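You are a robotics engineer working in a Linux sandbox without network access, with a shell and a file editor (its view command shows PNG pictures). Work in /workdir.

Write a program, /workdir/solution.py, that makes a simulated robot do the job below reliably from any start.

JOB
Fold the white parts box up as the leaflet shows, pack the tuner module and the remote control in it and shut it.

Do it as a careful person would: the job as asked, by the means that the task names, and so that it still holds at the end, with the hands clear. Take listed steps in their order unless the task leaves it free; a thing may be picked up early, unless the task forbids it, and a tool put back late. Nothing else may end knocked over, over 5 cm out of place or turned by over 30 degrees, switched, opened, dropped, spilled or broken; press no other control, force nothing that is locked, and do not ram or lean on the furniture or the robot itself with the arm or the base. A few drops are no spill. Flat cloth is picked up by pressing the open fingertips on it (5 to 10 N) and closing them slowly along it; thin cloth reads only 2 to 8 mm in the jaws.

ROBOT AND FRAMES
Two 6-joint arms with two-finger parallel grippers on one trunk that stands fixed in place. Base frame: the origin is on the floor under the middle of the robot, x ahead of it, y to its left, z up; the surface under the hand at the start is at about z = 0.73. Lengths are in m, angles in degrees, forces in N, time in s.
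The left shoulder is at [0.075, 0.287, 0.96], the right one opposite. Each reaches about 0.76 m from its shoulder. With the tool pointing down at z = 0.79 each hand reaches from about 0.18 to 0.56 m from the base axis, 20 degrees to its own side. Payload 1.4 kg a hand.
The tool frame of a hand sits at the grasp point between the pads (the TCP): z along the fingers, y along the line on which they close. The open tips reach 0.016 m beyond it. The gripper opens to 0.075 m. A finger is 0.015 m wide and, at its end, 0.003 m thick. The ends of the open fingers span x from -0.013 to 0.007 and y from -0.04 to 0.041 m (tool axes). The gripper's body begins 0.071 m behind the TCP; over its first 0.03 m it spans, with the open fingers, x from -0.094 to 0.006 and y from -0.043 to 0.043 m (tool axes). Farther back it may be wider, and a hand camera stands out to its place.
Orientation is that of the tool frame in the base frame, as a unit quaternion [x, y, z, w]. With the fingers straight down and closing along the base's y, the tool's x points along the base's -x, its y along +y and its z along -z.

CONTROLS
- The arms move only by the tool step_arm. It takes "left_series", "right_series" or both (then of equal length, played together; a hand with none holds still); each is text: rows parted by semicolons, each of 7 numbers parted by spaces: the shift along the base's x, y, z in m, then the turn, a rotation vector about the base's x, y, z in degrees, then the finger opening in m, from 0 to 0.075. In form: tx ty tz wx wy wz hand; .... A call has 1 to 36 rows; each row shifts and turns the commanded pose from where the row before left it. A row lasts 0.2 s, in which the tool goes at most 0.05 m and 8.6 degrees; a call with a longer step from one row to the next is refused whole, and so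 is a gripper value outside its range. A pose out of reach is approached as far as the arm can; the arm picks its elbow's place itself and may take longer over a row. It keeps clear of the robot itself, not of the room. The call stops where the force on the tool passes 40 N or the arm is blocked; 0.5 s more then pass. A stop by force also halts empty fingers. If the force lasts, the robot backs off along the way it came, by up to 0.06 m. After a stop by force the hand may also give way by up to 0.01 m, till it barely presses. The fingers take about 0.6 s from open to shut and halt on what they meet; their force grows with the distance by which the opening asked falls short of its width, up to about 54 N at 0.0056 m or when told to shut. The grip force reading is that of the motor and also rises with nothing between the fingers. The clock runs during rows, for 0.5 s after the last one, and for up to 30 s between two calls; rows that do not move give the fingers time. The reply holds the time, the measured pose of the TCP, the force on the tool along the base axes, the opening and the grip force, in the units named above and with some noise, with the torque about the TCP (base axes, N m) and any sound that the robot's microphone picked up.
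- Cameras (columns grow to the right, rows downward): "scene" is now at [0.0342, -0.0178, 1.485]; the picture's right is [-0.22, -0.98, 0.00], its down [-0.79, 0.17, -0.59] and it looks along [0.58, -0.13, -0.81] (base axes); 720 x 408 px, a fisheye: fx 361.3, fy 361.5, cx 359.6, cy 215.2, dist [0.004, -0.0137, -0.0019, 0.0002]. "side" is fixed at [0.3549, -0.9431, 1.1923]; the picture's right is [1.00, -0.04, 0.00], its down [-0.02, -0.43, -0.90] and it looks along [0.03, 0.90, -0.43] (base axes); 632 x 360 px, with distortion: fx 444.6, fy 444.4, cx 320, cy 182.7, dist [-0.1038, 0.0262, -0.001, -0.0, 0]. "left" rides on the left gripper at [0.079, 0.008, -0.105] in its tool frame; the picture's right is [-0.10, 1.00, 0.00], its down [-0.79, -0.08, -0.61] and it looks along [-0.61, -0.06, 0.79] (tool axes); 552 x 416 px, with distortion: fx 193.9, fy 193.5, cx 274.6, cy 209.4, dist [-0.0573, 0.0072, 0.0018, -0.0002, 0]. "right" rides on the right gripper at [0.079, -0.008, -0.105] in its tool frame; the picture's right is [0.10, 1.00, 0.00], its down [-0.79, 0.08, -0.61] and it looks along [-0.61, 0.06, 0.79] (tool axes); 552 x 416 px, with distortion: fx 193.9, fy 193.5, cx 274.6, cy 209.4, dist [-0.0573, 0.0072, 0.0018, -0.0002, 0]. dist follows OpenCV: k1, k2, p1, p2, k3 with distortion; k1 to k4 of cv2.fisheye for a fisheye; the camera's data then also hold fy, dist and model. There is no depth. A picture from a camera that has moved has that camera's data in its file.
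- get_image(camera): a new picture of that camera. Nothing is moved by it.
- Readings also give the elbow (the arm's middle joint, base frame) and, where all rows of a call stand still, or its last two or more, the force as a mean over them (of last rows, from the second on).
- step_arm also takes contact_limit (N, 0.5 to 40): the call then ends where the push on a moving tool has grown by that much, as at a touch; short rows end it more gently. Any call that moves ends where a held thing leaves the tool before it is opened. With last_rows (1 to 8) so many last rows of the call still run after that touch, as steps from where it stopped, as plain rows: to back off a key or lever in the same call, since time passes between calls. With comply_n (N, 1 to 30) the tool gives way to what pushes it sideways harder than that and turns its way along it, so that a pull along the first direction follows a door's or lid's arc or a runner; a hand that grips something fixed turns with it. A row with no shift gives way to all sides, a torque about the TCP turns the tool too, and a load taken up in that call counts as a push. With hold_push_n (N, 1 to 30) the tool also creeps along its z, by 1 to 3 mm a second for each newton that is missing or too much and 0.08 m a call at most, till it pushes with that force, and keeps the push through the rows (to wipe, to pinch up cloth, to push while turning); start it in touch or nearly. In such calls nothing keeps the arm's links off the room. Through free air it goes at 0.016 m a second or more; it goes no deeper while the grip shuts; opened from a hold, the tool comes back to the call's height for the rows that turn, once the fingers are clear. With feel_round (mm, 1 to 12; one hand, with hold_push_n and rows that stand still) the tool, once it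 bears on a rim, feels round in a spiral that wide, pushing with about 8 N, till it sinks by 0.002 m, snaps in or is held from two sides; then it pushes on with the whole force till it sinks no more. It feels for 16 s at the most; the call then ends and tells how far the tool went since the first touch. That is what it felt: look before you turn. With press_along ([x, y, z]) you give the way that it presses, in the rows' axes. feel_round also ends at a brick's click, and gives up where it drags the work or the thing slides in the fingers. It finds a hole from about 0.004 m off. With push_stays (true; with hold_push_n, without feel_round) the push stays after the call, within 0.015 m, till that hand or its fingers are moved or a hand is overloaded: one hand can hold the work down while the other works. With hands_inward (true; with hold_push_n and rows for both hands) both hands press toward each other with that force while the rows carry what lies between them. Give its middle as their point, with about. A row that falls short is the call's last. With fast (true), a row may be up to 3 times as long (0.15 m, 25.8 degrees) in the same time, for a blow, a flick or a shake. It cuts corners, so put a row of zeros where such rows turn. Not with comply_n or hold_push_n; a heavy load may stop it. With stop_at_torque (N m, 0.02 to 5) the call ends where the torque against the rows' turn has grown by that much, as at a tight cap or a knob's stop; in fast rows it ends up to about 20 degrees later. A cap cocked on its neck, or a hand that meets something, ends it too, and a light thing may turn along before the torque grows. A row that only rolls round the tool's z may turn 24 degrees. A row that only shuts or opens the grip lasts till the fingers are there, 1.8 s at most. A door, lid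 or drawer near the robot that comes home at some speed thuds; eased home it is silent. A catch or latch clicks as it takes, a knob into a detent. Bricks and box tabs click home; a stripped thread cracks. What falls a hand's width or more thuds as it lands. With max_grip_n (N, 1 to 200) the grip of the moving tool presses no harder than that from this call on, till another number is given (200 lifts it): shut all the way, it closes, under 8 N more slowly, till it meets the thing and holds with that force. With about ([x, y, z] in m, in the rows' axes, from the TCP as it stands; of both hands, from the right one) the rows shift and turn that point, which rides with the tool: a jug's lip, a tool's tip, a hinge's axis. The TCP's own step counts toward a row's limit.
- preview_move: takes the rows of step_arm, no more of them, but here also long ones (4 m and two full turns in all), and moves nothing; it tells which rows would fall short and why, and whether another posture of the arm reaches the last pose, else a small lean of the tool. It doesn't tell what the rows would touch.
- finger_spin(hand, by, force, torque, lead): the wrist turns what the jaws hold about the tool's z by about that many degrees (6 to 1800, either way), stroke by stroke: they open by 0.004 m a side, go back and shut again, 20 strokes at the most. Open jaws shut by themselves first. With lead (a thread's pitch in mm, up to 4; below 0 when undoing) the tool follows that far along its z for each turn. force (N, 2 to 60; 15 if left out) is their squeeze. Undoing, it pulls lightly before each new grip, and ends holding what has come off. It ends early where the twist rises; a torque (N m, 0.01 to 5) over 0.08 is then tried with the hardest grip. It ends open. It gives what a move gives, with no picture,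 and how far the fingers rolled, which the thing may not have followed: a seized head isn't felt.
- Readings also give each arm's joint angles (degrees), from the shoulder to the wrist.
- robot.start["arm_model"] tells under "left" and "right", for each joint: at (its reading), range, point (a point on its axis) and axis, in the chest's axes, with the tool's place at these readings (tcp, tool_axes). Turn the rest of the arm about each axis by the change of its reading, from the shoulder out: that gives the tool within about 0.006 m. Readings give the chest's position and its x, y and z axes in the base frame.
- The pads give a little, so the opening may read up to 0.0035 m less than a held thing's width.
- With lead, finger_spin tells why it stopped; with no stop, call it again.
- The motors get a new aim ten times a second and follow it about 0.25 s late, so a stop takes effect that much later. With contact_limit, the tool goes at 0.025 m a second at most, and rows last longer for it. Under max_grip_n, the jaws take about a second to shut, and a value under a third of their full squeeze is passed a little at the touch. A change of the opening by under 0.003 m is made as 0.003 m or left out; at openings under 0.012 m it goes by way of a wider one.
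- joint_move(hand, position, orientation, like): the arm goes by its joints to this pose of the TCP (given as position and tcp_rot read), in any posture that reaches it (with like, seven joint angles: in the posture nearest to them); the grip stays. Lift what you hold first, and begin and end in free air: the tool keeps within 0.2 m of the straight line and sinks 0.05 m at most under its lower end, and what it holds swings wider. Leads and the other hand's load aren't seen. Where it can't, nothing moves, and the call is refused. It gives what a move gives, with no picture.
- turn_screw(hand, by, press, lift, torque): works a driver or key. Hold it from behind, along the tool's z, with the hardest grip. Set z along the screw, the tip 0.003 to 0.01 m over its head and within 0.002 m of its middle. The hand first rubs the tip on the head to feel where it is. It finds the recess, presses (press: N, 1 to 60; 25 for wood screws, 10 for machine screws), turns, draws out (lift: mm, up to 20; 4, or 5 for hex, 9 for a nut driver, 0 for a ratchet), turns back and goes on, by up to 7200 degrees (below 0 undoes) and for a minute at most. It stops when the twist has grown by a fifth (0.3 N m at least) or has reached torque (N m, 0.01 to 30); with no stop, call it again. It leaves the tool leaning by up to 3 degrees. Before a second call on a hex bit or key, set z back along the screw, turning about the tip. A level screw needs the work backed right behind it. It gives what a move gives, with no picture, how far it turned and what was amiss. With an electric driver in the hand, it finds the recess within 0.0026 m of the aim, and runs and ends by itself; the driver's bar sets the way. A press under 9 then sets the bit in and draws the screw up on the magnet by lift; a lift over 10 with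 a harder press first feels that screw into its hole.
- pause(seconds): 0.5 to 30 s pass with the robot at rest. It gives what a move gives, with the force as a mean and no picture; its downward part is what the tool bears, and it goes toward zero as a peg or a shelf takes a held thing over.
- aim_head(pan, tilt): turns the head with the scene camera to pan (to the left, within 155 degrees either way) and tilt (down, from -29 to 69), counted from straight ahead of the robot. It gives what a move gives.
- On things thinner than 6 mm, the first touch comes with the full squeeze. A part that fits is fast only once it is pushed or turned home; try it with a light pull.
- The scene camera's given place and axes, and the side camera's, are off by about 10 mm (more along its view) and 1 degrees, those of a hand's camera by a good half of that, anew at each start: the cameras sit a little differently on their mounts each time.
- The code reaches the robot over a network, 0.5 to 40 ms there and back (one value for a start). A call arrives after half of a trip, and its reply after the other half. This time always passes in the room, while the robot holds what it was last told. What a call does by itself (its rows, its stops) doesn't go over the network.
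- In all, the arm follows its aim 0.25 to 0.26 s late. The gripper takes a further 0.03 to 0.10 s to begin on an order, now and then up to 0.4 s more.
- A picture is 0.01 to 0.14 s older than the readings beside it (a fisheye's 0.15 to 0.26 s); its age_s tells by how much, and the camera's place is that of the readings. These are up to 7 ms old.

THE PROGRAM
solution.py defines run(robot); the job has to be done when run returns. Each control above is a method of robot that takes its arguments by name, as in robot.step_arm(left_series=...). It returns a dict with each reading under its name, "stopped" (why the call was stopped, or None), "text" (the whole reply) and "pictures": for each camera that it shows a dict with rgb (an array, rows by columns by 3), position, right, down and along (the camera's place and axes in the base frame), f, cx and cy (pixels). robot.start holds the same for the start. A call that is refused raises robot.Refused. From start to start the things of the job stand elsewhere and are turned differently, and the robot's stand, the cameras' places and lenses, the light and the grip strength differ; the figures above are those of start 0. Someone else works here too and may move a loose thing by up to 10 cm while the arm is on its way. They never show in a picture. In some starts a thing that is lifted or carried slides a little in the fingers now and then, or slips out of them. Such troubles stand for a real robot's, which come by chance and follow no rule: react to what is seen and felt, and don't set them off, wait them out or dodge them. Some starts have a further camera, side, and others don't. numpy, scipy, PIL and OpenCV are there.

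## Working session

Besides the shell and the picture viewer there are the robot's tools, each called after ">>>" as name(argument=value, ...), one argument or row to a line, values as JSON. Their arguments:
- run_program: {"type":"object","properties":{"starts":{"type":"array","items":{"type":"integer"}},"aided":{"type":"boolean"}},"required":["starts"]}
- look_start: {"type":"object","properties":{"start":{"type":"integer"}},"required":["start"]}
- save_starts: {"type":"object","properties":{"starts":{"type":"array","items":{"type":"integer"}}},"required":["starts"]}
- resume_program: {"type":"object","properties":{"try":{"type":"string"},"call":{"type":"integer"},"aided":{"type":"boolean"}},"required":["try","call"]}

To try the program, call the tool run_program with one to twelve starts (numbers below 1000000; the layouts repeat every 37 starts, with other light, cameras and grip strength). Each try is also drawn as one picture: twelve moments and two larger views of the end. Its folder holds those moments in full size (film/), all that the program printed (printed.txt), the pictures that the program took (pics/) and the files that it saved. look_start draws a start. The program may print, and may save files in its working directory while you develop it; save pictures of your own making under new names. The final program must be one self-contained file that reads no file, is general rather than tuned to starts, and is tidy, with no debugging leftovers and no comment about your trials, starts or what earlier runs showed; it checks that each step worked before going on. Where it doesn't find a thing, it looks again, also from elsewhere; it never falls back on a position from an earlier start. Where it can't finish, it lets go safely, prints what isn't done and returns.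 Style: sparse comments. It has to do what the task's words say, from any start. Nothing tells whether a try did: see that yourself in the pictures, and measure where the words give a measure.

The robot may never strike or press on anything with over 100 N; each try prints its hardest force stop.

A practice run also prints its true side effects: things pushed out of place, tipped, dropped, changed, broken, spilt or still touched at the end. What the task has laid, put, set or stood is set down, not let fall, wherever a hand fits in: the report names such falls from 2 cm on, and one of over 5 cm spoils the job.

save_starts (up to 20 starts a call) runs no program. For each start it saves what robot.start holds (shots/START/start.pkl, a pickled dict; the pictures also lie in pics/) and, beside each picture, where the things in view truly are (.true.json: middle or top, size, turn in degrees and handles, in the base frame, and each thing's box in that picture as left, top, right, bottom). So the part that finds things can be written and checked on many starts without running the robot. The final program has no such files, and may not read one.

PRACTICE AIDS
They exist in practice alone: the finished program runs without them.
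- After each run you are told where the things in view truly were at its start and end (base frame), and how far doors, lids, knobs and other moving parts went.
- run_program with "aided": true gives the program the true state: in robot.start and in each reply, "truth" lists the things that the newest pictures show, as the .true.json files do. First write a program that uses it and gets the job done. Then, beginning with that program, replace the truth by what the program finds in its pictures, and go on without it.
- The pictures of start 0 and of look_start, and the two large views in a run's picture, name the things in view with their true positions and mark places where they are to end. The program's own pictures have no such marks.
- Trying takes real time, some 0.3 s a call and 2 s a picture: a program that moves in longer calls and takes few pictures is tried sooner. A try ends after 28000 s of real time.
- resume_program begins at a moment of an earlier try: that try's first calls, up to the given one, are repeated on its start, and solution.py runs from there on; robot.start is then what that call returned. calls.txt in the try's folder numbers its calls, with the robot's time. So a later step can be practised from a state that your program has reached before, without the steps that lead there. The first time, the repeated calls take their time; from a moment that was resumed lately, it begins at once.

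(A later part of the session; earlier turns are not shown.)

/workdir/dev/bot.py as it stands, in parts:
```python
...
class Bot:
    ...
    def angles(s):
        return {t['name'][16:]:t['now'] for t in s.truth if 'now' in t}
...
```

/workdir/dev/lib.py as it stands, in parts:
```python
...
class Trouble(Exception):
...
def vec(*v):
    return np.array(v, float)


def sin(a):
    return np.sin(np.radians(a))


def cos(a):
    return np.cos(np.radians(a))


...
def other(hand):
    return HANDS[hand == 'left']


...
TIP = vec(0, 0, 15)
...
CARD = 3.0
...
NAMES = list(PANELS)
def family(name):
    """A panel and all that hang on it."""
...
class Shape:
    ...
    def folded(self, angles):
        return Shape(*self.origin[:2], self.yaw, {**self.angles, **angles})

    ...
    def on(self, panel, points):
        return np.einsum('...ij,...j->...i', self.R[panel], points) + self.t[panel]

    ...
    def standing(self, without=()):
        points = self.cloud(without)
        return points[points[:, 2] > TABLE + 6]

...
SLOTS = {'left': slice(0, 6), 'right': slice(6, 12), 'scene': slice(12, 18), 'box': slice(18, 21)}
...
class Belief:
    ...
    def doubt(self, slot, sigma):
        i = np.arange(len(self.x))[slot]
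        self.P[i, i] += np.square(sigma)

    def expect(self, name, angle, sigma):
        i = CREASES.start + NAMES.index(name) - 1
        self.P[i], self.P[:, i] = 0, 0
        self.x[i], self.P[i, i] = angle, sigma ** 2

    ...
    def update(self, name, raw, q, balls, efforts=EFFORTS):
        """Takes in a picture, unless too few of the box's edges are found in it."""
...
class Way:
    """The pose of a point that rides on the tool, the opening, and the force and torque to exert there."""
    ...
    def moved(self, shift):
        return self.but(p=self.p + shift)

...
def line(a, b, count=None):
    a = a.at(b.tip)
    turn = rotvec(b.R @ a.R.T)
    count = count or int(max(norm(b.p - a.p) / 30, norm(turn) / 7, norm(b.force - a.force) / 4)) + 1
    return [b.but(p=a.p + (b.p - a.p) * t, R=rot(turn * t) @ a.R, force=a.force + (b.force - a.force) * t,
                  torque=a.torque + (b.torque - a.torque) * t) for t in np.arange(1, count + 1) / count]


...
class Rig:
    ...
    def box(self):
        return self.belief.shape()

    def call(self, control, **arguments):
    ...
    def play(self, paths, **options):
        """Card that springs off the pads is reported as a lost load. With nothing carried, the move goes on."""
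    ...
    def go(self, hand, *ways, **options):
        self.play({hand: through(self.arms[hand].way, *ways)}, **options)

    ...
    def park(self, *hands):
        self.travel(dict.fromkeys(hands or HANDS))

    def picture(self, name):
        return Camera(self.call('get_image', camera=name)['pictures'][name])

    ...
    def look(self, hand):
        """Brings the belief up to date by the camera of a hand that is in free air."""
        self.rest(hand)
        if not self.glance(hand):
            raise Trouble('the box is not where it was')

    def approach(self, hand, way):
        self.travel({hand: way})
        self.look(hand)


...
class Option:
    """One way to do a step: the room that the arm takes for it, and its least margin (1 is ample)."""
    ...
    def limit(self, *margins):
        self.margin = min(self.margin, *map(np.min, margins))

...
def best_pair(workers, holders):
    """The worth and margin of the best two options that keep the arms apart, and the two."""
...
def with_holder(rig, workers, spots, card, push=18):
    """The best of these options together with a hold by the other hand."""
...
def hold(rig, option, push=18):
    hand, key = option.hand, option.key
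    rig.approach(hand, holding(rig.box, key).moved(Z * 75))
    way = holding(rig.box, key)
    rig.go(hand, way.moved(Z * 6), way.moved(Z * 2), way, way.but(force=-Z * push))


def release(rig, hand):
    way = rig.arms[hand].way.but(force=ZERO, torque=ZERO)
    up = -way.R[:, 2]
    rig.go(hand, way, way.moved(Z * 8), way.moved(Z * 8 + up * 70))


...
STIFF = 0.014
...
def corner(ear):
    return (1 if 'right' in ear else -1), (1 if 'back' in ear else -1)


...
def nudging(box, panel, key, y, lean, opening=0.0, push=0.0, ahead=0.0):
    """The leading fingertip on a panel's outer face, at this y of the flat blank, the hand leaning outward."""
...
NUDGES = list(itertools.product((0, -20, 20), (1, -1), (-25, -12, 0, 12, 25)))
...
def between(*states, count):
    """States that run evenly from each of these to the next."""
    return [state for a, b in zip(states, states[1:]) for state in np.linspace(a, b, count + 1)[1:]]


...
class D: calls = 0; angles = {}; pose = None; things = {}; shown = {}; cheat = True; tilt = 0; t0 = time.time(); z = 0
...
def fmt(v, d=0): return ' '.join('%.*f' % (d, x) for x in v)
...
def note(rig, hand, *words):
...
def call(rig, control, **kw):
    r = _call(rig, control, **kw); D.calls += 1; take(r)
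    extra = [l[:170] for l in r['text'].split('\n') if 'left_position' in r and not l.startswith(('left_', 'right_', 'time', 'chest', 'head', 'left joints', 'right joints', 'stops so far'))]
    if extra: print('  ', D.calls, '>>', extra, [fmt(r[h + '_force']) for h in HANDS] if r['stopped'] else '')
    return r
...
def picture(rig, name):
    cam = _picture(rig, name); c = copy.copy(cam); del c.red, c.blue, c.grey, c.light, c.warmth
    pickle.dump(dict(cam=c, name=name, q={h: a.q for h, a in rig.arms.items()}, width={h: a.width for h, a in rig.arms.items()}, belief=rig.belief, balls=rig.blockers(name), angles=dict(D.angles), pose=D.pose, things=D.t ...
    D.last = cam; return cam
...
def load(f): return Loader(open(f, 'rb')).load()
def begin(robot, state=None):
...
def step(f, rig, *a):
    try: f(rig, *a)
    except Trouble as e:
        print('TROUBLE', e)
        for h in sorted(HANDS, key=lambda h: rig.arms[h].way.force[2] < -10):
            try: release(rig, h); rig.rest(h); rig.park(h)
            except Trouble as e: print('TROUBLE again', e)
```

```bash
cd /workdir; cat src/f_fold.py src/g_walls.py src/h_pack.py
```

```text
# ---------------------------------------------------------------- folding with one hand

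class Edge:
    """A panel with a free edge: its crease's middle, the way out from there, its width, places to take it."""

    def __init__(self, middle, out, width, places):
        self.middle, self.out, self.width, self.places = vec(*middle, 0), out, width, places
        self.along = np.cross(Z, out)


EDGES = {'top': Edge((0, -129.6), -Y, 63.4, (0, -15, 15)), 'flap': Edge((0, 262.6), Y, 49.6, (0, -40, 40)),
         'right side': Edge((96.5, 0), X, 58.2, (0, -45, 45)), 'left side': Edge((-96.5, 0), -X, 58.2, (0, -45, 45)),
         'right wing': Edge((92, 213), X, 50.1, (0, -10, 10)), 'left wing': Edge((-92, 213), -X, 50.1, (0, -10, 10))}
LEAN = 45.0
KEPT = 0.49, 0.6
CREEP = 0.025


def pinching(box, edge, key, inset, lean=-2.5, opening=OPEN, push=0.0, torque=0.0, height=CARD, squeeze=0.0):
    """One fingertip on the parent panel, so far inside the crease, with the hand leaning inward."""
    place, side, pitch = key
    along = box.way(*edge.along)
    camera = azimuth(along * side)
    R = rot(-along * lean) @ attitude(camera, camera, pitch)
    tip = TIP + (6 * np.sign(pitch), -np.sign(R[:, 1] @ box.way(*edge.out)) * opening / 2, 0)
    spot = box.point(*(edge.middle + edge.along * place - edge.out * inset + Z * height))
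    return Way(spot, R, tip, opening - squeeze, -Z * push, -along * torque)


def plan_fold(rig, box, name):
    edge, card, options = EDGES[name], box.standing(family(name)), []
    states = [(12, -2.5, OPEN, 22, -500), (12, 25, 60, 19, 250), (15, LEAN, 60, 19, 250), (25, LEAN, 20, 19, 250)]
    for hand, *key in itertools.product(HANDS, edge.places, (1, -1), (-25, -12, 0, 12, 25)):
        ways = [pinching(box, edge, key, *state) for state in states[:2 if name == 'top' else 4]]
        options.append(Option(rig, hand, key, ways, card, abs(key[2]) / 33 + abs(key[0]) / 66, ways[1:]))
    return best(options)


def angle_of(box, name):
    return box.angles[name] + box.angles['inner'] * (name == 'top') + box.angles['back'] * (name == 'lid')


def expect_fold(rig, name, angle, sigma):
    if name == 'top':
        rig.belief.expect('top', angle / 2, 3)
        rig.belief.expect('inner', angle / 2, sigma)
    else:
        rig.belief.expect(name, angle, sigma)
    rig.belief.doubt(SLOTS['box'], (4, 4, 1.5))


def inset_for(edge, angle):
    return min(69 - edge.width * cos(angle) - CARD * sin(angle), 0.85 * edge.width)


def dwell(angle, top, aim):
    """How long to hold a crease at the top angle for it to creep to its aim, rather too briefly."""
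    left = angle + 4 if angle > 0.42 * top else max(min(top * KEPT[1], top - 25), angle)
    return float(np.clip((aim - left) / ((top - left) * CREEP), 0, 2 if top < aim + 10 else 12))


def pinch(rig, hand, name, key, aim, most):
    """Pins the parent panel with one finger and bends the panel up with the other."""
    box, edge = rig.box, EDGES[name]
    angle, width = angle_of(box, name), edge.width
    inset = inset_for(edge, angle)

    def way(*state, **more):
        return pinching(box, edge, key, inset, *state, **more)

    def opening(lean, angle):
        if angle < 90 + lean:
            return inset * cos(lean) + width * cos(angle - lean) + 1.5
        return (inset * sin(angle) + CARD) / sin(angle - lean)

    def carried(lean):
        """The panel's angle while its edge sticks to the outer pad."""
        return lean + np.degrees(np.arcsin(min((width * sin(angle) + inset * sin(lean)) / width, 1))) - 0.001

    first, torque = (-2.5, -500) if angle < 8 else (0, 0)
    slides = carried(most) > most + 50
    if slides:
        top = min(aim / KEPT[1], 90 + most + np.degrees(np.arcsin(inset * cos(most) / width)), 165)
        end = opening(most, top)
    else:
        top, end = carried(most), opening(most, carried(most)) - 4
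    wait = dwell(angle, top, aim) if most < LEAN else 0
    bite = 7 if angle < 8 else 5
    rows = [way(first, height=z) for z in (5, 3, 2)]
    rows += [way(first, OPEN, 22 * t, torque * t) for t in np.linspace(0.2, 1, 5)]
    rig.play({hand: rows}, max_grip_n=16 if angle < 25 else 13)
    rows = [way(first, opening(0, carried(0)), 22, torque, squeeze=bite)] * 2
    for lean in np.linspace(first, most, int((most - first) / 7) + 2)[1:]:
        span = max(opening(lean, carried(lean)), end)
        rows.append(way(lean, span, 20, 250, squeeze=min(bite + 2, span - end + 5 * (not slides))))
    if slides:
        rows += [way(most, g, 20, 250, squeeze=min(bite, g - end)) for g in np.linspace(span, end, 8)[1:]]
    rows += [rows[-1]] * (1 + int(wait * 5))
    back = [(most, end + 10, 16), (most, end + 22, 13), (most - 7, end + 35, 11), (most - 14, end + 48, 9), (most - 21, OPEN, 7)]
    rows += [way(lean, min(g, OPEN), push) for lean, g, push in back]
    rows += through(rows[-1], way(12, OPEN, 3), way(5, height=6))
    if rig.attempt({hand: rows})[0]:
        here = rig.arms[hand].way.at(rows[0].tip * (1, rig.arms[hand].width / rows[0].opening, 1))
        rig.play({hand: [here.but(opening=g, tip=here.tip * (1, g / here.opening, 1)) for g in np.linspace(here.opening + 10, OPEN, 4)]})
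    rig.go(hand, way(height=14), way(height=70), way(height=75).moved(box.way(*edge.out) * -40 * (top > 110)), max_grip_n=200)
    note(rig, hand, 'pinch from %.0f inset %.0f top %.0f end %.0f wait %.1f' % (angle, inset, top, end, wait))  #D
    expect_fold(rig, name, min(max(min(top - 17, top * KEPT[0]), angle) + wait * (top - angle) * CREEP, aim), 12)


def fold(rig, name, least, aim):
    """Bends a panel, pinch by pinch, till it stays at the least angle."""
    edge, option = EDGES[name], plan_fold(rig, rig.box, name)
    note(rig, None, 'FOLD', name, option.hand, option.key, round(option.margin, 2))  #D
    if option.margin < 0:
        raise Trouble(f'the {name} is out of reach')
    hand, key = option.hand, option.key

    def hover(height):
        return pinching(rig.box, edge, key, inset_for(edge, angle_of(rig.box, name)), height=height)
    rig.park(other(hand))
    rig.approach(hand, hover(75))
    for _ in range(9):
        if angle_of(rig.box, name) >= least:
            return
        rig.go(hand, hover(70), hover(14))
        rig.look(hand)
        rig.go(hand, hover(8))
        pinch(rig, hand, name, key, aim, LEAN if aim > 30 else 28)
        rig.look(hand)


# ---------------------------------------------------------------- folding with two hands

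STIFF = 0.014
HOLDS = {'side': [(-55, y) for y in (0, -50, 50)] + [(x, y) for y in (-100, 100, -160, 160) for x in (-50, 0)],
         'wing': [(x, y) for y in (240, 195, 150, 100) for x in (-60, 0)],
         'flap': [(x, y) for y in (145, 175) for x in (0, -60, 60)]}
CREASING = {'side': (149, 14), 'wing': (166, 0), 'flap': (176, 2)}


def pressing(box, name, key, angle, off=0.0, load=0.0, weight=0.0):
    """Shut fingers against a panel at this angle: on its edge while it is low, then on its outer face."""
    edge, (place, camera, lean, pitch) = EDGES[name], key
    out, along = box.way(*edge.out), box.way(*edge.along)
    R = rot(along * lean) @ rot(out * pitch) @ attitude(azimuth(-out) + camera)
    up, inward = out * cos(angle) + Z * sin(angle), Z * cos(angle) - out * sin(angle)
    rim = box.point(*(edge.middle + edge.along * place + Z * CARD / 2)) + up * edge.width - inward * (CARD / 2 + off)
    shank = max(angle, 90 - lean)
    spot = rim - (out * cos(shank) + Z * sin(shank)) * 11
    tip = TIP + np.clip(3 * (R.T @ (inward if angle > 90 else -out)), -1, 1) * (6, 3, 0)
    spring = STIFF * np.ptp(PANELS[name][3] @ edge.along[:2]) * (12 + 0.47 * angle) / (edge.width - 11)
    return Way(spot, R, tip, 0.0, inward * load * spring - (Z + out * 0.15) * weight)


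def plan_press(rig, box, name):
    edge, card, workers, kind = EDGES[name], box.standing(family(name)), [], name.split()[-1]
    top, weight = CREASING[kind]
    for hand, *key in itertools.product(HANDS, edge.places, range(-135, 181, 45), (-10, 5), (0, -25, 25)):
        ways = [pressing(box, name, key, *state) for state in ((55, 12), (110, 0, 1), (top, 0, 1, weight))]
        cost = 0.2 * (key[2] < 0) + abs(key[3]) / 60 + abs(key[0]) / 300 + 0.4 * (abs(key[1]) > 90)
        workers.append(Option(rig, hand, key, ways, card, cost))
    swept = np.concatenate([box.folded({name: angle}).standing() for angle in (90, 130, top)])
    return with_holder(rig, workers, [(x * (edge.out[0] or 1), y, CARD) for x, y in HOLDS[kind]], swept)


def press_over(rig, name):
    """Pushes a panel over and holds it down till its crease has set, while the other hand holds the box."""
    margin, worker, holder = plan_press(rig, rig.box, name)
    if margin < 0:
        raise Trouble(f'the {name} is out of reach')
    hand, key, (top, weight) = worker.hand, worker.key, CREASING[name.split()[-1]]
    note(rig, None, 'PRESS', name, hand, key, holder.key, round(margin, 2))  #D

    def way(*state):
        return pressing(rig.box, name, key, *state)
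    rig.park(hand)
    hold(rig, holder)
    rig.approach(hand, way(rig.box.angles[name], 14).moved(Z * 45))
    angle = rig.box.angles[name]
    rows = through(rig.arms[hand].way, way(angle, 14).moved(Z * 12), way(angle, 12), way(angle))
    rows += [way(a, 0, min((a - angle) / 30, 1)) for a in np.linspace(angle, top - 9, 11)[1:]]
    rig.play({hand: rows + line(rows[-1], way(top, 0, 1, weight), 5)})
    rig.call('pause', seconds=7)
    note(rig, hand, 'pressed')  #D
    rows = line(rig.arms[hand].way, way(top - 12, 0, 0.8), 5)
    rows += [way(a, 0, 0.8 * max(a - 100, 0) / (top - 112)) for a in np.linspace(top - 12, 75, 9)[1:]]
    rig.play({hand: rows + through(rows[-1], way(75, 5).moved(Z * 45))})
    note(rig, hand, 'up')  #D
    rig.belief.expect(name, 0.595 * top, 8)
    for child in family(name)[1:]:
        rig.belief.expect(child, -11, 4)
    rig.look(hand)
    rig.park(hand)
    release(rig, holder.hand)


def corner(ear):
    return (1 if 'right' in ear else -1), (1 if 'back' in ear else -1)


def sweeping(box, ear, key, angle, slack=14.0, height=24.0, out=0.0, push=0.0):
    """One finger against an ear at this angle, the other outside the ear's side wall."""
    (s, t), (side, pitch, lean, twist) = corner(ear), key
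    R = rot(box.way(0, s) * lean) @ attitude(azimuth(box.way(0, -t * side)) + twist, azimuth(box.way(0, t)), pitch)
    opening, normal = 6 + slack + 42 * sin(angle), vec(s * cos(angle), t * sin(angle), 0)
    tip = TIP + (6 * side, -np.sign(R[:, 1] @ box.way(s, 0)) * (opening / 2 + 3 * (angle < 90)), 0)
    spot = vec(s * (98 + out - 42 * sin(angle)), t * (68.3 + 42 * cos(angle)), height) + normal * CARD / 2
    return Way(box.point(*spot), R, tip, opening, box.way(*-normal * push))


def cracking(box, ear, key, angle, height=14.0, out=0.0, push=0.0):
    """The outer pad against the ear. Pushed any higher, the side wall tips in and the ear jams on the floor."""
    way = sweeping(box, ear, key, angle, 0, height, out, push).moved(box.way(0, corner(ear)[1] * 6 * cos(angle)))
    return way.but(opening=45.0, tip=vec(way.tip[0], -np.sign(way.tip[1]) * 22.5, way.tip[2]))


def plan_ear(rig, box, ear):
    card, workers = box.standing(family(PANELS[ear][0])), []
    slants = [(1, -12, 12), (-1, 30, 12)] + [(*slant, lean) for slant in ((1, 0), (1, 15), (1, 30), (-1, 41)) for lean in (3, 12)]
    for hand, (side, pitch, lean), twist in itertools.product(HANDS, slants, (0, -20, 20)):
        key = side, pitch, lean, twist
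        ways = [cracking(box, ear, key, 0, out=25), cracking(box, ear, key, 60), sweeping(box, ear, key, 90, push=2),
                sweeping(box, ear, key, 150, 0)]
        cost = abs(pitch - (8 if side > 0 else 35)) / 60 + 0.4 * (side < 0) + abs(lean - 6) / 50 + abs(twist) / 50
        workers.append(Option(rig, hand, key, ways, card, cost))
    return with_holder(rig, workers, [(0, -corner(ear)[1] * y, CARD) for y in (50, 100, 150)], box.standing())


def right_wall(rig, hand, ear, key):
    """Pushes a side wall in till its ears stand on the floor. The crease's friction keeps it there."""
    (s, t), box = corner(ear), rig.box
    R = sweeping(box, ear, key, 90).R
    tip = TIP + (6 * key[0], np.sign(R[:, 1] @ box.way(s, 0)) * 20, 0)

    def way(out, height, push=0.0):
        return Way(box.point(s * (98 + out), t * 30, height), R, tip, 40.0, box.way(-s * push, 0))
    rig.go(hand, way(22, 85), way(22, 60), way(20, 42), way(10, 42, 1), way(3, 42, 2), way(0, 42, 3), way(-1, 42, 3.5))
    note(rig, hand, 'nudged')  #D
    rig.go(hand, way(0, 42, 1.5), way(3, 42), way(14, 42), way(14, 85))
    note(rig, hand, 'left')  #D
    rig.belief.expect(PANELS[ear][0], 89, 3)


def fold_ear(rig, ear, least, aim):
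    """Sweeps an ear round and squeezes it against its side wall, while the other hand holds the box."""
    margin, worker, holder = plan_ear(rig, rig.box, ear)
    if margin < 0:
        raise Trouble(f'the {ear} is out of reach')
    hand, key, wall, top = worker.hand, worker.key, PANELS[ear][0], 150
    note(rig, None, 'EAR', ear, hand, key, holder.key, round(margin, 2))  #D

    def way(*state, **more):
        return sweeping(rig.box, ear, key, *state, **more)

    def astride(angle, *state):
        return cracking(rig.box, ear, key, angle, *state)
    rig.park(hand)
    hold(rig, holder)
    rig.approach(hand, astride(0, 85, -25))
    for _ in range(4):
        angle = rig.box.angles[ear]
        if angle >= least:
            break
        if angle < 30:
            above = astride(angle, 85, 25)
            rig.play({hand: line(rig.arms[hand].way, above) + line(above, astride(angle, 8, 20), 5)
                      + [astride(angle, 7, 10)] + [astride(a, 7 + a / 5, 0, 2) for a in np.linspace(angle, 70, 8)]})
            note(rig, hand, 'cracked')  #D
            rig.go(hand, astride(45, 20), astride(35, 24, 8), astride(35, 85, 8))
        wait, out, start = 8, 24 * np.tan(np.radians(key[2])), np.clip(angle - 35, 0, 45)
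        rows = line(rig.arms[hand].way, way(start, 0, 85, 10)) + line(way(start, 0, 85, 10), way(start, 0, 14, 10), 5)
        rows += [way(a, min(a / 6, 8), 12 + a / 10, push=2) for a in np.linspace(start, 120, 10)]
        rows += [way(120 + (top - 120) * t, 8 * (1 - t), out=out * t, push=2 * (1 - t)) for t in np.linspace(0.2, 1, 5)]
        rig.play({hand: rows + [rows[-1]] * 2})
        note(rig, hand, 'top, wait %.1f' % wait)  #D
        rig.call('pause', seconds=wait)
        rows = [way(a, 3 + (top - a) / 10, out=out) for a in np.linspace(top, 60, 9)]
        above = way(55, 16, 85, out)
        rig.play({hand: rows + through(rows[-1], above, above.moved(rig.box.way(corner(ear)[0] * -35, 0)))})
        note(rig, hand, 'up')  #D
        rig.belief.expect(ear, aim, 12)
        rig.belief.expect(wall, 83, 5)
        rig.look(hand)
    if min(rig.box.angles[name] for name in family(wall)) > 60:
        right_wall(rig, hand, ear, key)
    rig.park(hand)
    release(rig, holder.hand)


def nudging(box, panel, key, y, lean, opening=0.0, push=0.0, ahead=0.0):
    """The leading fingertip on a panel's outer face, at this y of the flat blank, the hand leaning outward."""
    (place, side, pitch), k, inward = key, NAMES.index(panel), box.way(0, -np.sign(y))
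    camera = azimuth(box.way(side, 0))
    R = rot(np.cross(inward, Z) * lean) @ attitude(camera, camera, pitch)
    tip = TIP + (6 * np.sign(pitch), np.sign(R[:, 1] @ inward) * (opening / 2 + 1.5), 0)
    return Way(box.on(k, vec(place, y, 0)), R, tip, opening, box.R[k, :, 2] * push + inward * ahead)


NUDGES = list(itertools.product((0, -20, 20), (1, -1), (-25, -12, 0, 12, 25)))


def rolling(box, key, front, roll, reach, *state):
    return nudging(box.folded({'front': front, 'top': roll / 2, 'inner': roll / 2}), 'inner', key, -136.4 - reach, *state)


def plan_roll(rig, box):
    states = [(0, 12, 70, 40), (15, 27, 46, 40, 0, 3), (90, 40, 42, 22, 70, 3), (90, 100, 38, 18, 62, 4, 1),
              (90, 180, 42, 0, 10, 0, 4)]
    card = box.standing(family('front') + ['right front ear', 'left front ear'])
    swept = np.concatenate([box.folded({'front': 90, 'top': a, 'inner': a}).standing() for a in (20, 45)])
    workers = [Option(rig, hand, key, [rolling(box, key, *state) for state in states], card, abs(key[0]) / 100 + abs(key[2]) / 60)
               for hand in HANDS for key in NUDGES]
    return with_holder(rig, workers, [(x, y, CARD) for y in (35, 20, 50) for x in (0, -40, 40)], swept)


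def between(*states, count):
    """States that run evenly from each of these to the next."""
    return [state for a, b in zip(states, states[1:]) for state in np.linspace(a, b, count + 1)[1:]]


def rock_home(rig, hand, astride):
    """The tabs jam on the floor under a plain squeeze. Rocking the grip walks them to their slots."""
    def rocked(lean):
        return astride.but(R=rot(rig.box.way(lean, 0)) @ astride.R, opening=0.0, force=-Z * 4)
    rig.heard = ''
    rig.play({hand: [rocked(0)] * 4}, max_grip_n=25)
    for k in range(12):
        lean = 9 if rig.arms[hand].width > 15 else 7
        rig.go(hand, rocked(lean), rocked(-lean), rocked(0), max_grip_n=25 if k < 7 else 40)
        note(rig, hand, 'rocked')  #D
        if 'click' in rig.heard:
            break
    rig.go(hand, rocked(-6), rocked(0))
    free = astride.but(opening=30.0)
    rig.play({hand: [free] * 3 + line(free, free.moved(Z * 70), 4)}, max_grip_n=200)
    note(rig, hand, 'open')  #D
    return 'click' in rig.heard


def roll_front(rig):
    """Raises the front wall, rolls its top over the ears and squeezes the inner wall home."""
    margin, worker, holder = plan_roll(rig, rig.box)
    if margin < 0:
        raise Trouble('the front wall is out of reach')
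    hand, key = worker.hand, worker.key
    note(rig, None, 'ROLL', hand, key, holder.key, round(margin, 2))  #D

    def way(*state):
        return rolling(rig.box, key, *state)

    def entry():
        box = rig.box
        spot = way(box.angles['front'], angle_of(box, 'top'), 56, 40).moved(box.way(0, -14, -12))
        return spot.moved(Z * max(TABLE + 6 - spot.p[2], 0))
    rig.park(hand)
    hold(rig, holder)
    rig.approach(hand, entry().moved(rig.box.way(0, -15, 60)))
    rig.go(hand, entry().moved(rig.box.way(0, -8, 10)), entry())
    note(rig, hand, 'entry')  #D
    front, roll = rig.box.angles['front'], angle_of(rig.box, 'top')
    states = [(front, roll, 52, 40, 0, 0, 0), (max(front, 15), roll + 15, 48, 40, 0, 2, 0),
              (max(front, 45), roll + 22, 47, 35, 0, 2, 0), (max(front, 70), roll + 24, 46, 28, 35, 2, 0),
              (88, roll + 26, 46, 22, 70, 2.3, 0), (88, max(75, roll + 30), 44, 20, 72, 4, -1),
              (89, max(100, roll + 35), 44, 18, 66, 4.5, 0), (90, 122, 45, 12, 51, 4.5, 2), (90, 141, 44, 7, 38, 3, 3),
              (90, 153, 43, 3, 29, 1.5, 3), (90, 166, 41, 0, 18, 0, 2)]
    rig.go(hand, entry().moved(rig.box.way(0, 14)))
    rig.play({hand: [way(*state) for state in between(*states, count=5)]})
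    note(rig, hand, 'rolled')  #D
    locked = rock_home(rig, hand, way(90, 180, 42, 0, 10).at(TIP))
    for name, angle in (('front', 90), ('top', 82), ('inner', 98), ('right side', 89), ('left side', 89),
                        ('right front ear', 90), ('left front ear', 90)):
        rig.belief.expect(name, angle, 1)
    rig.park(hand)
    release(rig, holder.hand)


# ---------------------------------------------------------------- packing

class Thing:
    def __init__(self, name, length, height, place):
        self.name, self.length, self.height, self.place = name, length, height, place
        self.p, self.yaw = None, None


WIDTH = 42.0


def grasping(spot, camera, tilt, opening):
    return Way(spot + Z * 6, attitude(camera, camera, tilt), TIP, opening)


def plan_pack(rig, box, thing):
    options, card = [], box.cloud(family('front') + ['base', 'right back ear', 'left back ear'])
    for hand, take, put, tilt in itertools.product(HANDS, (0, 180), (0, 180), (0, -15, 15, -30, 30)):
        ways = [grasping(thing.p + Z * z, thing.yaw + take, tilt, OPEN) for z in (0, 70)]
        ways += [grasping(box.point(0, thing.place, z), box.yaw + put, tilt, WIDTH + 6) for z in (CARD, 80)]
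        options.append(Option(rig, hand, (take, put, tilt), ways, card[card[:, 2] > TABLE + 6], abs(tilt) / 30))
    return best(options)


def pack(rig, thing):
    option = plan_pack(rig, rig.box, thing)
    if option.margin < 0:
        raise Trouble(f'the {thing.name} is out of reach')
    hand, (take, put, tilt) = option.hand, option.key
    note(rig, None, 'PACK', thing.name, hand, option.key, round(option.margin, 2))  #D
    rig.park(other(hand))
    grasp = grasping(thing.p, thing.yaw + take, tilt, OPEN)
    rig.travel({hand: grasp.moved(Z * 70)})
    rig.rest(hand)
    rig.picture(hand)  #D
    rig.go(hand, grasp.moved(Z * 25), grasp)
    rig.picture(hand)  #D
    grasp = grasp.but(opening=0.0)
    rig.play({hand: [grasp] * 7}, max_grip_n=25)
    note(rig, hand, 'grasped')  #D
    rig.go(hand, grasp.moved(Z * 40))

    def over(height):
        return grasping(rig.box.point(0, thing.place, CARD + height), rig.box.yaw + put, tilt, 0.0)
    rig.approach(hand, over(80))
    rig.go(hand, over(25), over(5), over(0), over(0).but(force=-Z * 4))
    note(rig, hand, 'put')  #D
    free = over(0).but(opening=WIDTH + 7)
    rig.play({hand: [free] * 3 + line(free, free.moved(Z * 80), 5)}, max_grip_n=200)
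    note(rig, hand, 'free', D.things[thing.name])  #D
    rig.picture(hand)  #D
```

```bash
cd /workdir; tools/log.sh 200 | sed 's/np.float64//g'; cat tools/log.sh; cat runs/051_start7/calls.txt | tail -20
```

```text
/workdir/runs/051_start7
382 LIFT right ['right wing', 50, 1, 58] ((-25, -12, 20), (90.0), 25, 90) 0.58 |
391 half | r tip 88 165 74 err 1 2 -6 F 0 1 4 g 2.1 | lid 9 back 22
392 upright | r tip 92 109 117 err 4 12 -5 F -0 -3 4 g 2.1 | lid 4 back 57 LBear 87
394 bent | r tip 90 135 91 err 2 -2 5 F -0 2 -6 g 2.1 | lid 33 back 25
395 let go | r tip 82 111 177 err 2 -1 -0 F -1 -1 3 g 30.2 | lid 12 back 21
   397 VISION right True 0.71 -1.6 -0.2 0.9 {'lid': '17/12', 'LBear': '77/86'}
#!/bin/bash
d=$(ls -d /workdir/runs/* | tail -1); echo $d; cat $d/log.txt | cut -c1-${1:-220}
379 772.2 s step_arm
380 774.4 s step_arm
381 774.4 s get_image
382 777.0 s step_arm
383 780.8 s step_arm
384 781.5 s joint_move
385 781.6 s get_image
386 784.2 s step_arm
387 788.0 s step_arm
388 788.7 s joint_move
389 788.7 s get_image
390 790.2 s step_arm
391 792.9 s step_arm
392 796.7 s step_arm
393 803.2 s pause
394 806.6 s step_arm
395 811.7 s step_arm
396 812.5 s joint_move
397 812.5 s get_image
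398 815.1 s step_arm
```

View /workdir/runs/051_start7/film.png

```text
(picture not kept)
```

```bash
cd /workdir; cat > src/i_lid.py <<'EOF'


# ---------------------------------------------------------------- the lid

def back_push(angle):
    """The force at the back wall's top that holds it at this angle."""
    return STIFF * 193 * (12 + 0.47 * angle) / 58


def lifting(box, key, back, lid, opening=0.0, off=0.0, load=0.0):
    """A wing between the fingers."""
    (wing, slant, side, _), box = key, box.folded({'back': back, 'lid': lid})
    k, wall, s = NAMES.index(wing), NAMES.index('back'), corner(wing)[0]
    z = box.R[k] @ (-s * cos(slant), -sin(slant), 0)
    x = box.R[k] @ (-s * sin(slant), cos(slant), 0) * side
    spot, force = box.on(k, vec(s * 117, 215 - slant / 2, CARD / 2)) - z * off, box.R[wall, :, 2] * load * back_push(back)
    torque = np.cross(box.on(wall, vec(s * 92, 129.7, 0)) - spot, force)
    return Way(spot, np.c_[x, np.cross(z, x), z], TIP, opening, force, torque)


def plan_lift(rig, box, spots):
    workers, card = [], box.standing(family('back'))
    for hand, *key in itertools.product(HANDS, ('right wing', 'left wing'), (15, 35, 50), (1, -1), (78, 68, 58)):
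        top = key[3]
        states = [(0, 0, 30, 50), (10, top - 10), (top + 5, -5, 0, 0, 1), (36, top - 36, 30, 70)]
        option = Option(rig, hand, key, [lifting(box, key, *state) for state in states], card, (78 - top) / 30)
        option.limit(Option(rig, hand, key, [lifting(box, key, 0, 0, 30)], box.standing([key[0]])).margin)
        workers.append(option)
    return with_holder(rig, workers, spots, box.folded({'back': 83}).standing(), 12)


def lift_lid(rig, spots):
    """Works both creases of the lid by one wing, till a finger can get under it."""
    margin, worker, holder = plan_lift(rig, rig.box, spots)
    if margin < 0:
        raise Trouble('the lid is out of reach')
    hand, key, top = worker.hand, worker.key, worker.key[3]
    note(rig, None, 'LIFT', hand, key, holder.key, round(margin, 2))  #D

    def way(*state):
        return lifting(rig.box, key, *state)
    rig.park(hand)
    hold(rig, holder, 12)
    rig.approach(hand, way(rig.box.angles['back'], rig.box.angles['lid'], 30, 70))
    first = rig.box.angles['back'], rig.box.angles['lid'], 0, 0, 0
    bent, upright, last = (10, top - 10, 0, 0, 0), (top + 5, -5, 0, 0, 1), (36, top - 36, 0, 0, 0)
    rig.go(hand, way(*first[:2], 30, 35), way(*first[:2], 30))
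    rig.play({hand: [way(*first)] * 3 + [way(*state) for state in between(first, bent, count=10)] + [way(*bent)] * 15})
    note(rig, hand, 'bent')  #D
    rig.play({hand: [way(*state) for state in between(bent, upright, count=12)]})
    note(rig, hand, 'upright')  #D
    rig.call('pause', seconds=5)
    free = way(*last[:2], 30)
    rig.play({hand: [way(*state) for state in between(upright, last, count=8)] + [free] * 3 + line(free, way(*last[:2], 30, 70), 4)})
    note(rig, hand, 'let go')  #D
    rig.belief.doubt(SLOTS['box'], (3, 3, 1.5))
    rig.belief.expect('back', top * 0.52, 5)
    rig.belief.expect('lid', top * 0.25, 7)
    rig.look(hand)
    rig.park(hand)
    release(rig, holder.hand)


def raising(box, key, back, lid, load=0.0, off=0.0):
    """Shut fingers behind the back wall's top, the hand low enough to stay under the lid."""
    lean = np.clip(120 - back - lid, 40, 70)
    way = nudging(box.folded({'back': back, 'lid': lid}), 'back', key, 126, lean, 0.0, load * back_push(back))
    return way.moved(box.way(0, off, off / 4))


def plan_raise(rig, box, spots):
    states = [(30, 15, 0, 130), (30, 15), (60, 15, 1), (90, 15, 1.4)]
    workers = [Option(rig, hand, key, [raising(box, key, *state) for state in states], [], abs(key[0]) / 100 + abs(key[2]) / 60)
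               for hand in HANDS for key in NUDGES]
    return with_holder(rig, workers, spots, box.folded({'back': 90, 'lid': 22}).standing(), 12)


def raise_back(rig, spots):
    """Holds the back wall upright till its crease has set."""
    margin, worker, holder = plan_raise(rig, rig.box, spots)
    if margin < 0:
        raise Trouble('the back wall is out of reach')
    hand, key = worker.hand, worker.key
    note(rig, None, 'RAISE', hand, key, holder.key, round(margin, 2))  #D

    def way(*state):
        return raising(rig.box, key, *state)
    rig.park(hand)
    hold(rig, holder, 12)
    rig.approach(hand, way(rig.box.angles['back'], rig.box.angles['lid'], 0, 130))
    back, lid = rig.box.angles['back'], rig.box.angles['lid']
    rig.go(hand, *(way(back, lid, 0, off) for off in (60, 30, 15, 6)))
    note(rig, hand, 'under')  #D
    rig.play({hand: [way(*state) for state in between((back, lid, 0), (back + 15, lid, 1), (75, lid, 1), (90, lid, 1.4), count=5)]})
    note(rig, hand, 'raised')  #D
    rig.call('pause', seconds=15)
    rig.play({hand: [way(*state) for state in between((90, lid, 1.4, 0), (54, lid, 0, 0), (54, lid, 0, 110), count=8)]})
    note(rig, hand, 'away')  #D
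    rig.belief.doubt(SLOTS['box'], (3, 3, 1.5))
    rig.belief.expect('back', 54, 4)
    rig.belief.expect('lid', lid + 4, 7)
    rig.look(hand)
    release(rig, holder.hand)


def shutting(box, key, back, lid, reach, lean, push=0.0, ahead=0.0):
    return nudging(box.folded({'back': back, 'lid': lid}), 'lid', key, 129.7 + reach, lean, 0.0, push, ahead)


def stopping(box, key, off=0.0, push=0.0):
    """Shut fingers at the outside of the front wall."""
    return nudging(box, 'front', key, -119, 32, 0.0, push).moved(box.way(0, -off))


def plan_lid(rig, box):
    states = [(50, 15, 20, 50), (84, 48, 20, 20, 3), (90, 90, 35, 10, 8), (90, 90, 112, 15, 8)]
    found = [(-np.inf, -9, None, None)]
    for hand in HANDS:
        workers = [Option(rig, hand, key, [shutting(box, key, *state) for state in states], [], abs(key[2]) / 60)
                   for key in NUDGES if key[0] == 0]
        stops = [Option(rig, other(hand), key, [stopping(box, key)], [], abs(key[0]) / 50 + abs(key[2]) / 60) for key in NUDGES]
        found.append(best_pair(workers, stops))
    return max(found, key=lambda f: f[0])[1:]


def shut_lid(rig):
    """Pushes the lid over close to its crease, which brings the back wall up before the wings come down."""
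    margin, worker, stop = plan_lid(rig, rig.box)
    if margin < 0:
        raise Trouble('the lid is out of reach')
    hand, key = worker.hand, worker.key
    note(rig, None, 'LID', hand, key, stop.key, round(margin, 2))  #D

    def way(*state):
        return shutting(rig.box, key, *state)

    def entry(off):
        return way(rig.box.angles['back'], rig.box.angles['lid'], 20, 50).moved(rig.box.way(0, off, off / 4))
    rig.approach(stop.hand, stopping(rig.box, stop.key, 15).moved(Z * 50))
    rig.go(stop.hand, stopping(rig.box, stop.key, 10), stopping(rig.box, stop.key, 3), stopping(rig.box, stop.key))
    rig.approach(hand, entry(100))
    rig.go(hand, entry(40), entry(20), entry(10), entry(3))
    note(rig, hand, 'under')  #D
    back, lid = rig.box.angles['back'], rig.box.angles['lid']
    states = [(back, lid, 20, 50, 0, 0), (max(back, 70), max(lid, 28), 20, 42, 1, 0.3), (84, max(lid, 40), 20, 28, 1.8, 0.7),
              (90, 52, 21, 18, 2.3, 1), (90, 65, 24, 12, 2.6, 1.3), (90, 78, 27, 10, 3, 1.5), (90, 90, 30, 10, 4, 1.5),
              (90, 90, 32, 10, 10, 1.5)]
    for a, b in zip(states, states[1:]):
        rig.play({hand: [way(*state) for state in between(a, b, count=5)],
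                  stop.hand: [stopping(rig.box, stop.key, 0, push) for push, in between((a[4] * cos(a[1]) + a[5],), (b[4] * cos(b[1]) + b[5],), count=5)]})
        note(rig, hand, fmt(b))  #D
        if b[1] in (52, 78): rig.picture('scene')  #D
    rig.picture('scene'); rig.picture(stop.hand)  #D
EOF
cat > exp/e.py <<'EOF'
def run(robot):
    rig = begin(robot, ('046_start7', 382))
    spots = [(x, -12, 20) for x in (0, -25, 25)]
    step(lift_lid, rig, spots)
    if D.angles['back'] + D.angles['lid'] > 35: step(raise_back, rig, spots)
    if D.angles['back'] > 40: step(shut_lid, rig)
EOF
cat /tmp/t.py; cat tools/build.py
```

```text
import sys; sys.path.insert(0,'/workdir/dev')
from lib import *
rig = Rig.__new__(Rig); a, d = load('/workdir/runs/046_start7/st/382.pkl'); vars(rig).update(a)
m,w,h=plan_lift(rig,rig.box,[(x, -12, 20) for x in (0, -25, 25)]); print(m,w.hand,w.key,w.margin,h.key,h.margin)
m,w,h=plan_lid(rig,rig.box); print(m,w.hand,w.key,w.margin,h.key,h.margin)
import sys,glob,re
# build.py [experiment.py] : debug build; build.py final : strips the lines marked #D
src=''.join(open(f).read() for f in sorted(glob.glob('/workdir/src/[a-y]_*.py')))
if sys.argv[1:]==['final']:
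    open('/workdir/solution.py','w').write(''.join(l for l in src.splitlines(True) if not l.rstrip().endswith('#D')))
else:
    dbg=open('/workdir/src/z_debug.py').read() if glob.glob('/workdir/src/z_debug.py') else ''
    open('/workdir/dev/lib.py','w').write(src+dbg)
    if sys.argv[1:]!=['lib']: open('/workdir/solution.py','w').write(src+dbg+''.join(open(f).read() for f in sys.argv[1:]))
```

```bash
cd /workdir; python tools/build.py exp/e.py; cat > /tmp/t.py <<'EOF'
import sys; sys.path.insert(0,'/workdir/dev')
from lib import *
rig = Rig.__new__(Rig); a, d = load('/workdir/runs/046_start7/st/382.pkl'); vars(rig).update(a)
sp=[(x, -12, 20) for x in (0, -25, 25)]
for f in plan_lift, plan_raise:
    m,w,h=f(rig,rig.box,sp); print(m,w and (w.hand,w.key,w.margin,h.key,h.margin))
m,w,h=plan_lid(rig,rig.box); print(m,w.hand,w.key,w.margin,h.key,h.margin)
EOF
python /tmp/t.py
```

```text
0.9375168874998095 ('right', ['left wing', 50, 1, 58], np.float64(0.9375168874998095), ((0, -12, 20), np.float64(130.0), 40, 0), np.float64(1.0069199869734504))
0.703675367665784 ('right', (0, 1, 0), np.float64(1.0095092140631436), ((-25, -12, 20), np.float64(90.0), 25, 90), np.float64(0.703675367665784))
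1 right (0, 1, 12) 1.2 (0, 1, 0) 1.2
```

>>> resume_program(
  try="046_start7",
  call=382,
  aided=true,
)

```text
start 7: the program ran to its end; ended at 815 s after 16 calls; force stops 0; side effects: none; picture: runs/052_start7/film.png
truly, at the start (base frame, m): white parts box middle [0.389, 0.016, 0.731], turned 176.0 degrees; tuner module middle [0.52, 0.301, 0.738], turned 4.0 degrees; white parts box inside top [0.389, 0.014, 0.733], turned 176.0 degrees; remote control middle [0.381, -0.438, 0.738], turned 114.0 degrees; white parts box right front ear middle [0.271, 0.122, 0.731], turned to -0.0 degrees (shut 90.0, open 0.0); white parts box front wall middle [0.396, 0.116, 0.731], turned to -0.0 degrees (shut 90.0, open 0.0); white parts box right side middle [0.263, 0.025, 0.731], turned to -0.0 degrees (shut 90.0, open 0.0); white parts box wall top middle [0.398, 0.149, 0.731], turned to -0.0 degrees (shut 90.0, open 0.0); white parts box inner wall middle [0.401, 0.181, 0.731], turned to -0.0 degrees (shut 90.0, open 0.0); white parts box right lid wing middle [0.261, -0.175, 0.731], turned to 0.0 degrees (shut 90.0, open 0.0); white parts box right back ear middle [0.257, -0.072, 0.731], turned to 0.0 degrees (shut 90.0, open 0.0); white parts box lid middle [0.375, -0.18, 0.731], turned to -0.0 degrees (shut 90.0, open 0.0); white parts box back wall middle [0.381, -0.085, 0.731], turned to -0.0 degrees (shut 90.0, open 0.0); white parts box lid flap middle [0.368, -0.27, 0.731], turned to -0.0 degrees (shut 90.0, open 0.0); white parts box left front ear middle [0.521, 0.104, 0.731], turned to -0.0 degrees (shut 90.0, open 0.0); white parts box left side middle [0.514, 0.007, 0.731], turned to 0.0 degrees (shut 90.0, open 0.0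)
truly, at the end (base frame, m): white parts box middle [0.391, 0.021, 0.731], turned 177.0 degrees; tuner module middle [0.385, 0.039, 0.741], turned 86.0 degrees; white parts box inside top [0.391, 0.019, 0.733], turned 177.0 degrees; remote control middle [0.391, -0.016, 0.741], turned 87.0 degrees; white parts box wall top middle [0.395, 0.089, 0.79], turned to 79.7 degrees (shut 90.0, open 0.0); white parts box right front ear middle [0.328, 0.093, 0.761], turned to 89.6 degrees (shut 90.0, open 0.0); white parts box inner wall middle [0.395, 0.085, 0.762], turned to 99.5 degrees (shut 90.0, open 0.0); white parts box front wall middle [0.395, 0.092, 0.761], turned to 89.6 degrees (shut 90.0, open 0.0); white parts box right side middle [0.294, 0.027, 0.761], turned to 89.6 degrees (shut 90.0, open 0.0); white parts box right back ear middle [0.319, -0.045, 0.761], turned to 86.1 degrees (shut 90.0, open 0.0); white parts box left side middle [0.488, 0.015, 0.761], turned to 88.6 degrees (shut 90.0, open 0.0); white parts box left back ear middle [0.454, -0.054, 0.761], turned to 85.0 degrees (shut 90.0, open 0.0); white parts box back wall middle [0.385, -0.079, 0.738], turned to 12.7 degrees (shut 90.0, open 0.0); white parts box lid flap middle [0.377, -0.203, 0.832], turned to 102.9 degrees (shut 90.0, open 0.0); white parts box right lid wing middle [0.292, -0.15, 0.799], turned to 99.4 degrees (shut 90.0, open 0.0); white parts box lid middle [0.38, -0.164, 0.779], turned to 19.2 degrees (shut 90.0, open 0.0)
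truly, parts that move: white parts box right front ear turns from 90 (shut) to 0 (open) degrees: -0 at the start, -0 to 89.6 on the way, 89.6 at the end; white parts box front wall turns from 90 (shut) to 0 (open) degrees: -0 at the start, -0 to 89.6 on the way, 89.6 at the end; white parts box right side turns from 90 (shut) to 0 (open) degrees: -0 at the start, -0 to 89.6 on the way, 89.6 at the end; white parts box wall top turns from 90 (shut) to 0 (open) degrees: -0 at the start, -0 to 79.7 on the way, 79.7 at the end; white parts box inner wall turns from 90 (shut) to 0 (open) degrees: -0 at the start, -0 to 99.5 on the way, 99.5 at the end; white parts box right lid wing turns from 90 (shut) to 0 (open) degrees: 0 at the start, 0 to 99.4 on the way, 99.4 at the end; white parts box right back ear turns from 90 (shut) to 0 (open) degrees: 0 at the start, 0 to 86.1 on the way, 86.1 at the end; white parts box lid turns from 90 (shut) to 0 (open) degrees: -0 at the start, -0 to 48.2 on the way, 19.2 at the end
```

```bash
cd /workdir; tools/log.sh 200 | sed 's/np.float64//g'
```

```text
/workdir/runs/052_start7
382 LIFT right ['left wing', 50, 1, 58] ((0, -12, 20), (130.0), 40, 0) 0.94 |
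391 bent | r tip -87 140 77 err 1 0 1 F 0 -0 2 g 2.1 | lid 48 back 10 Lwing 99
392 upright | r tip -89 124 103 err -1 15 -14 F 2 -5 7 g 2.1 | lid 28 back 32 LBear 83
394 let go | r tip -80 122 166 err 1 2 -3 F 1 -1 4 g 30.2 | lid 19 back 13 LBear 85
   396 VISION right True 0.58 -2.0 -0.2 -0.2 {'back': '29/13', 'LBear': '77/85'}
```

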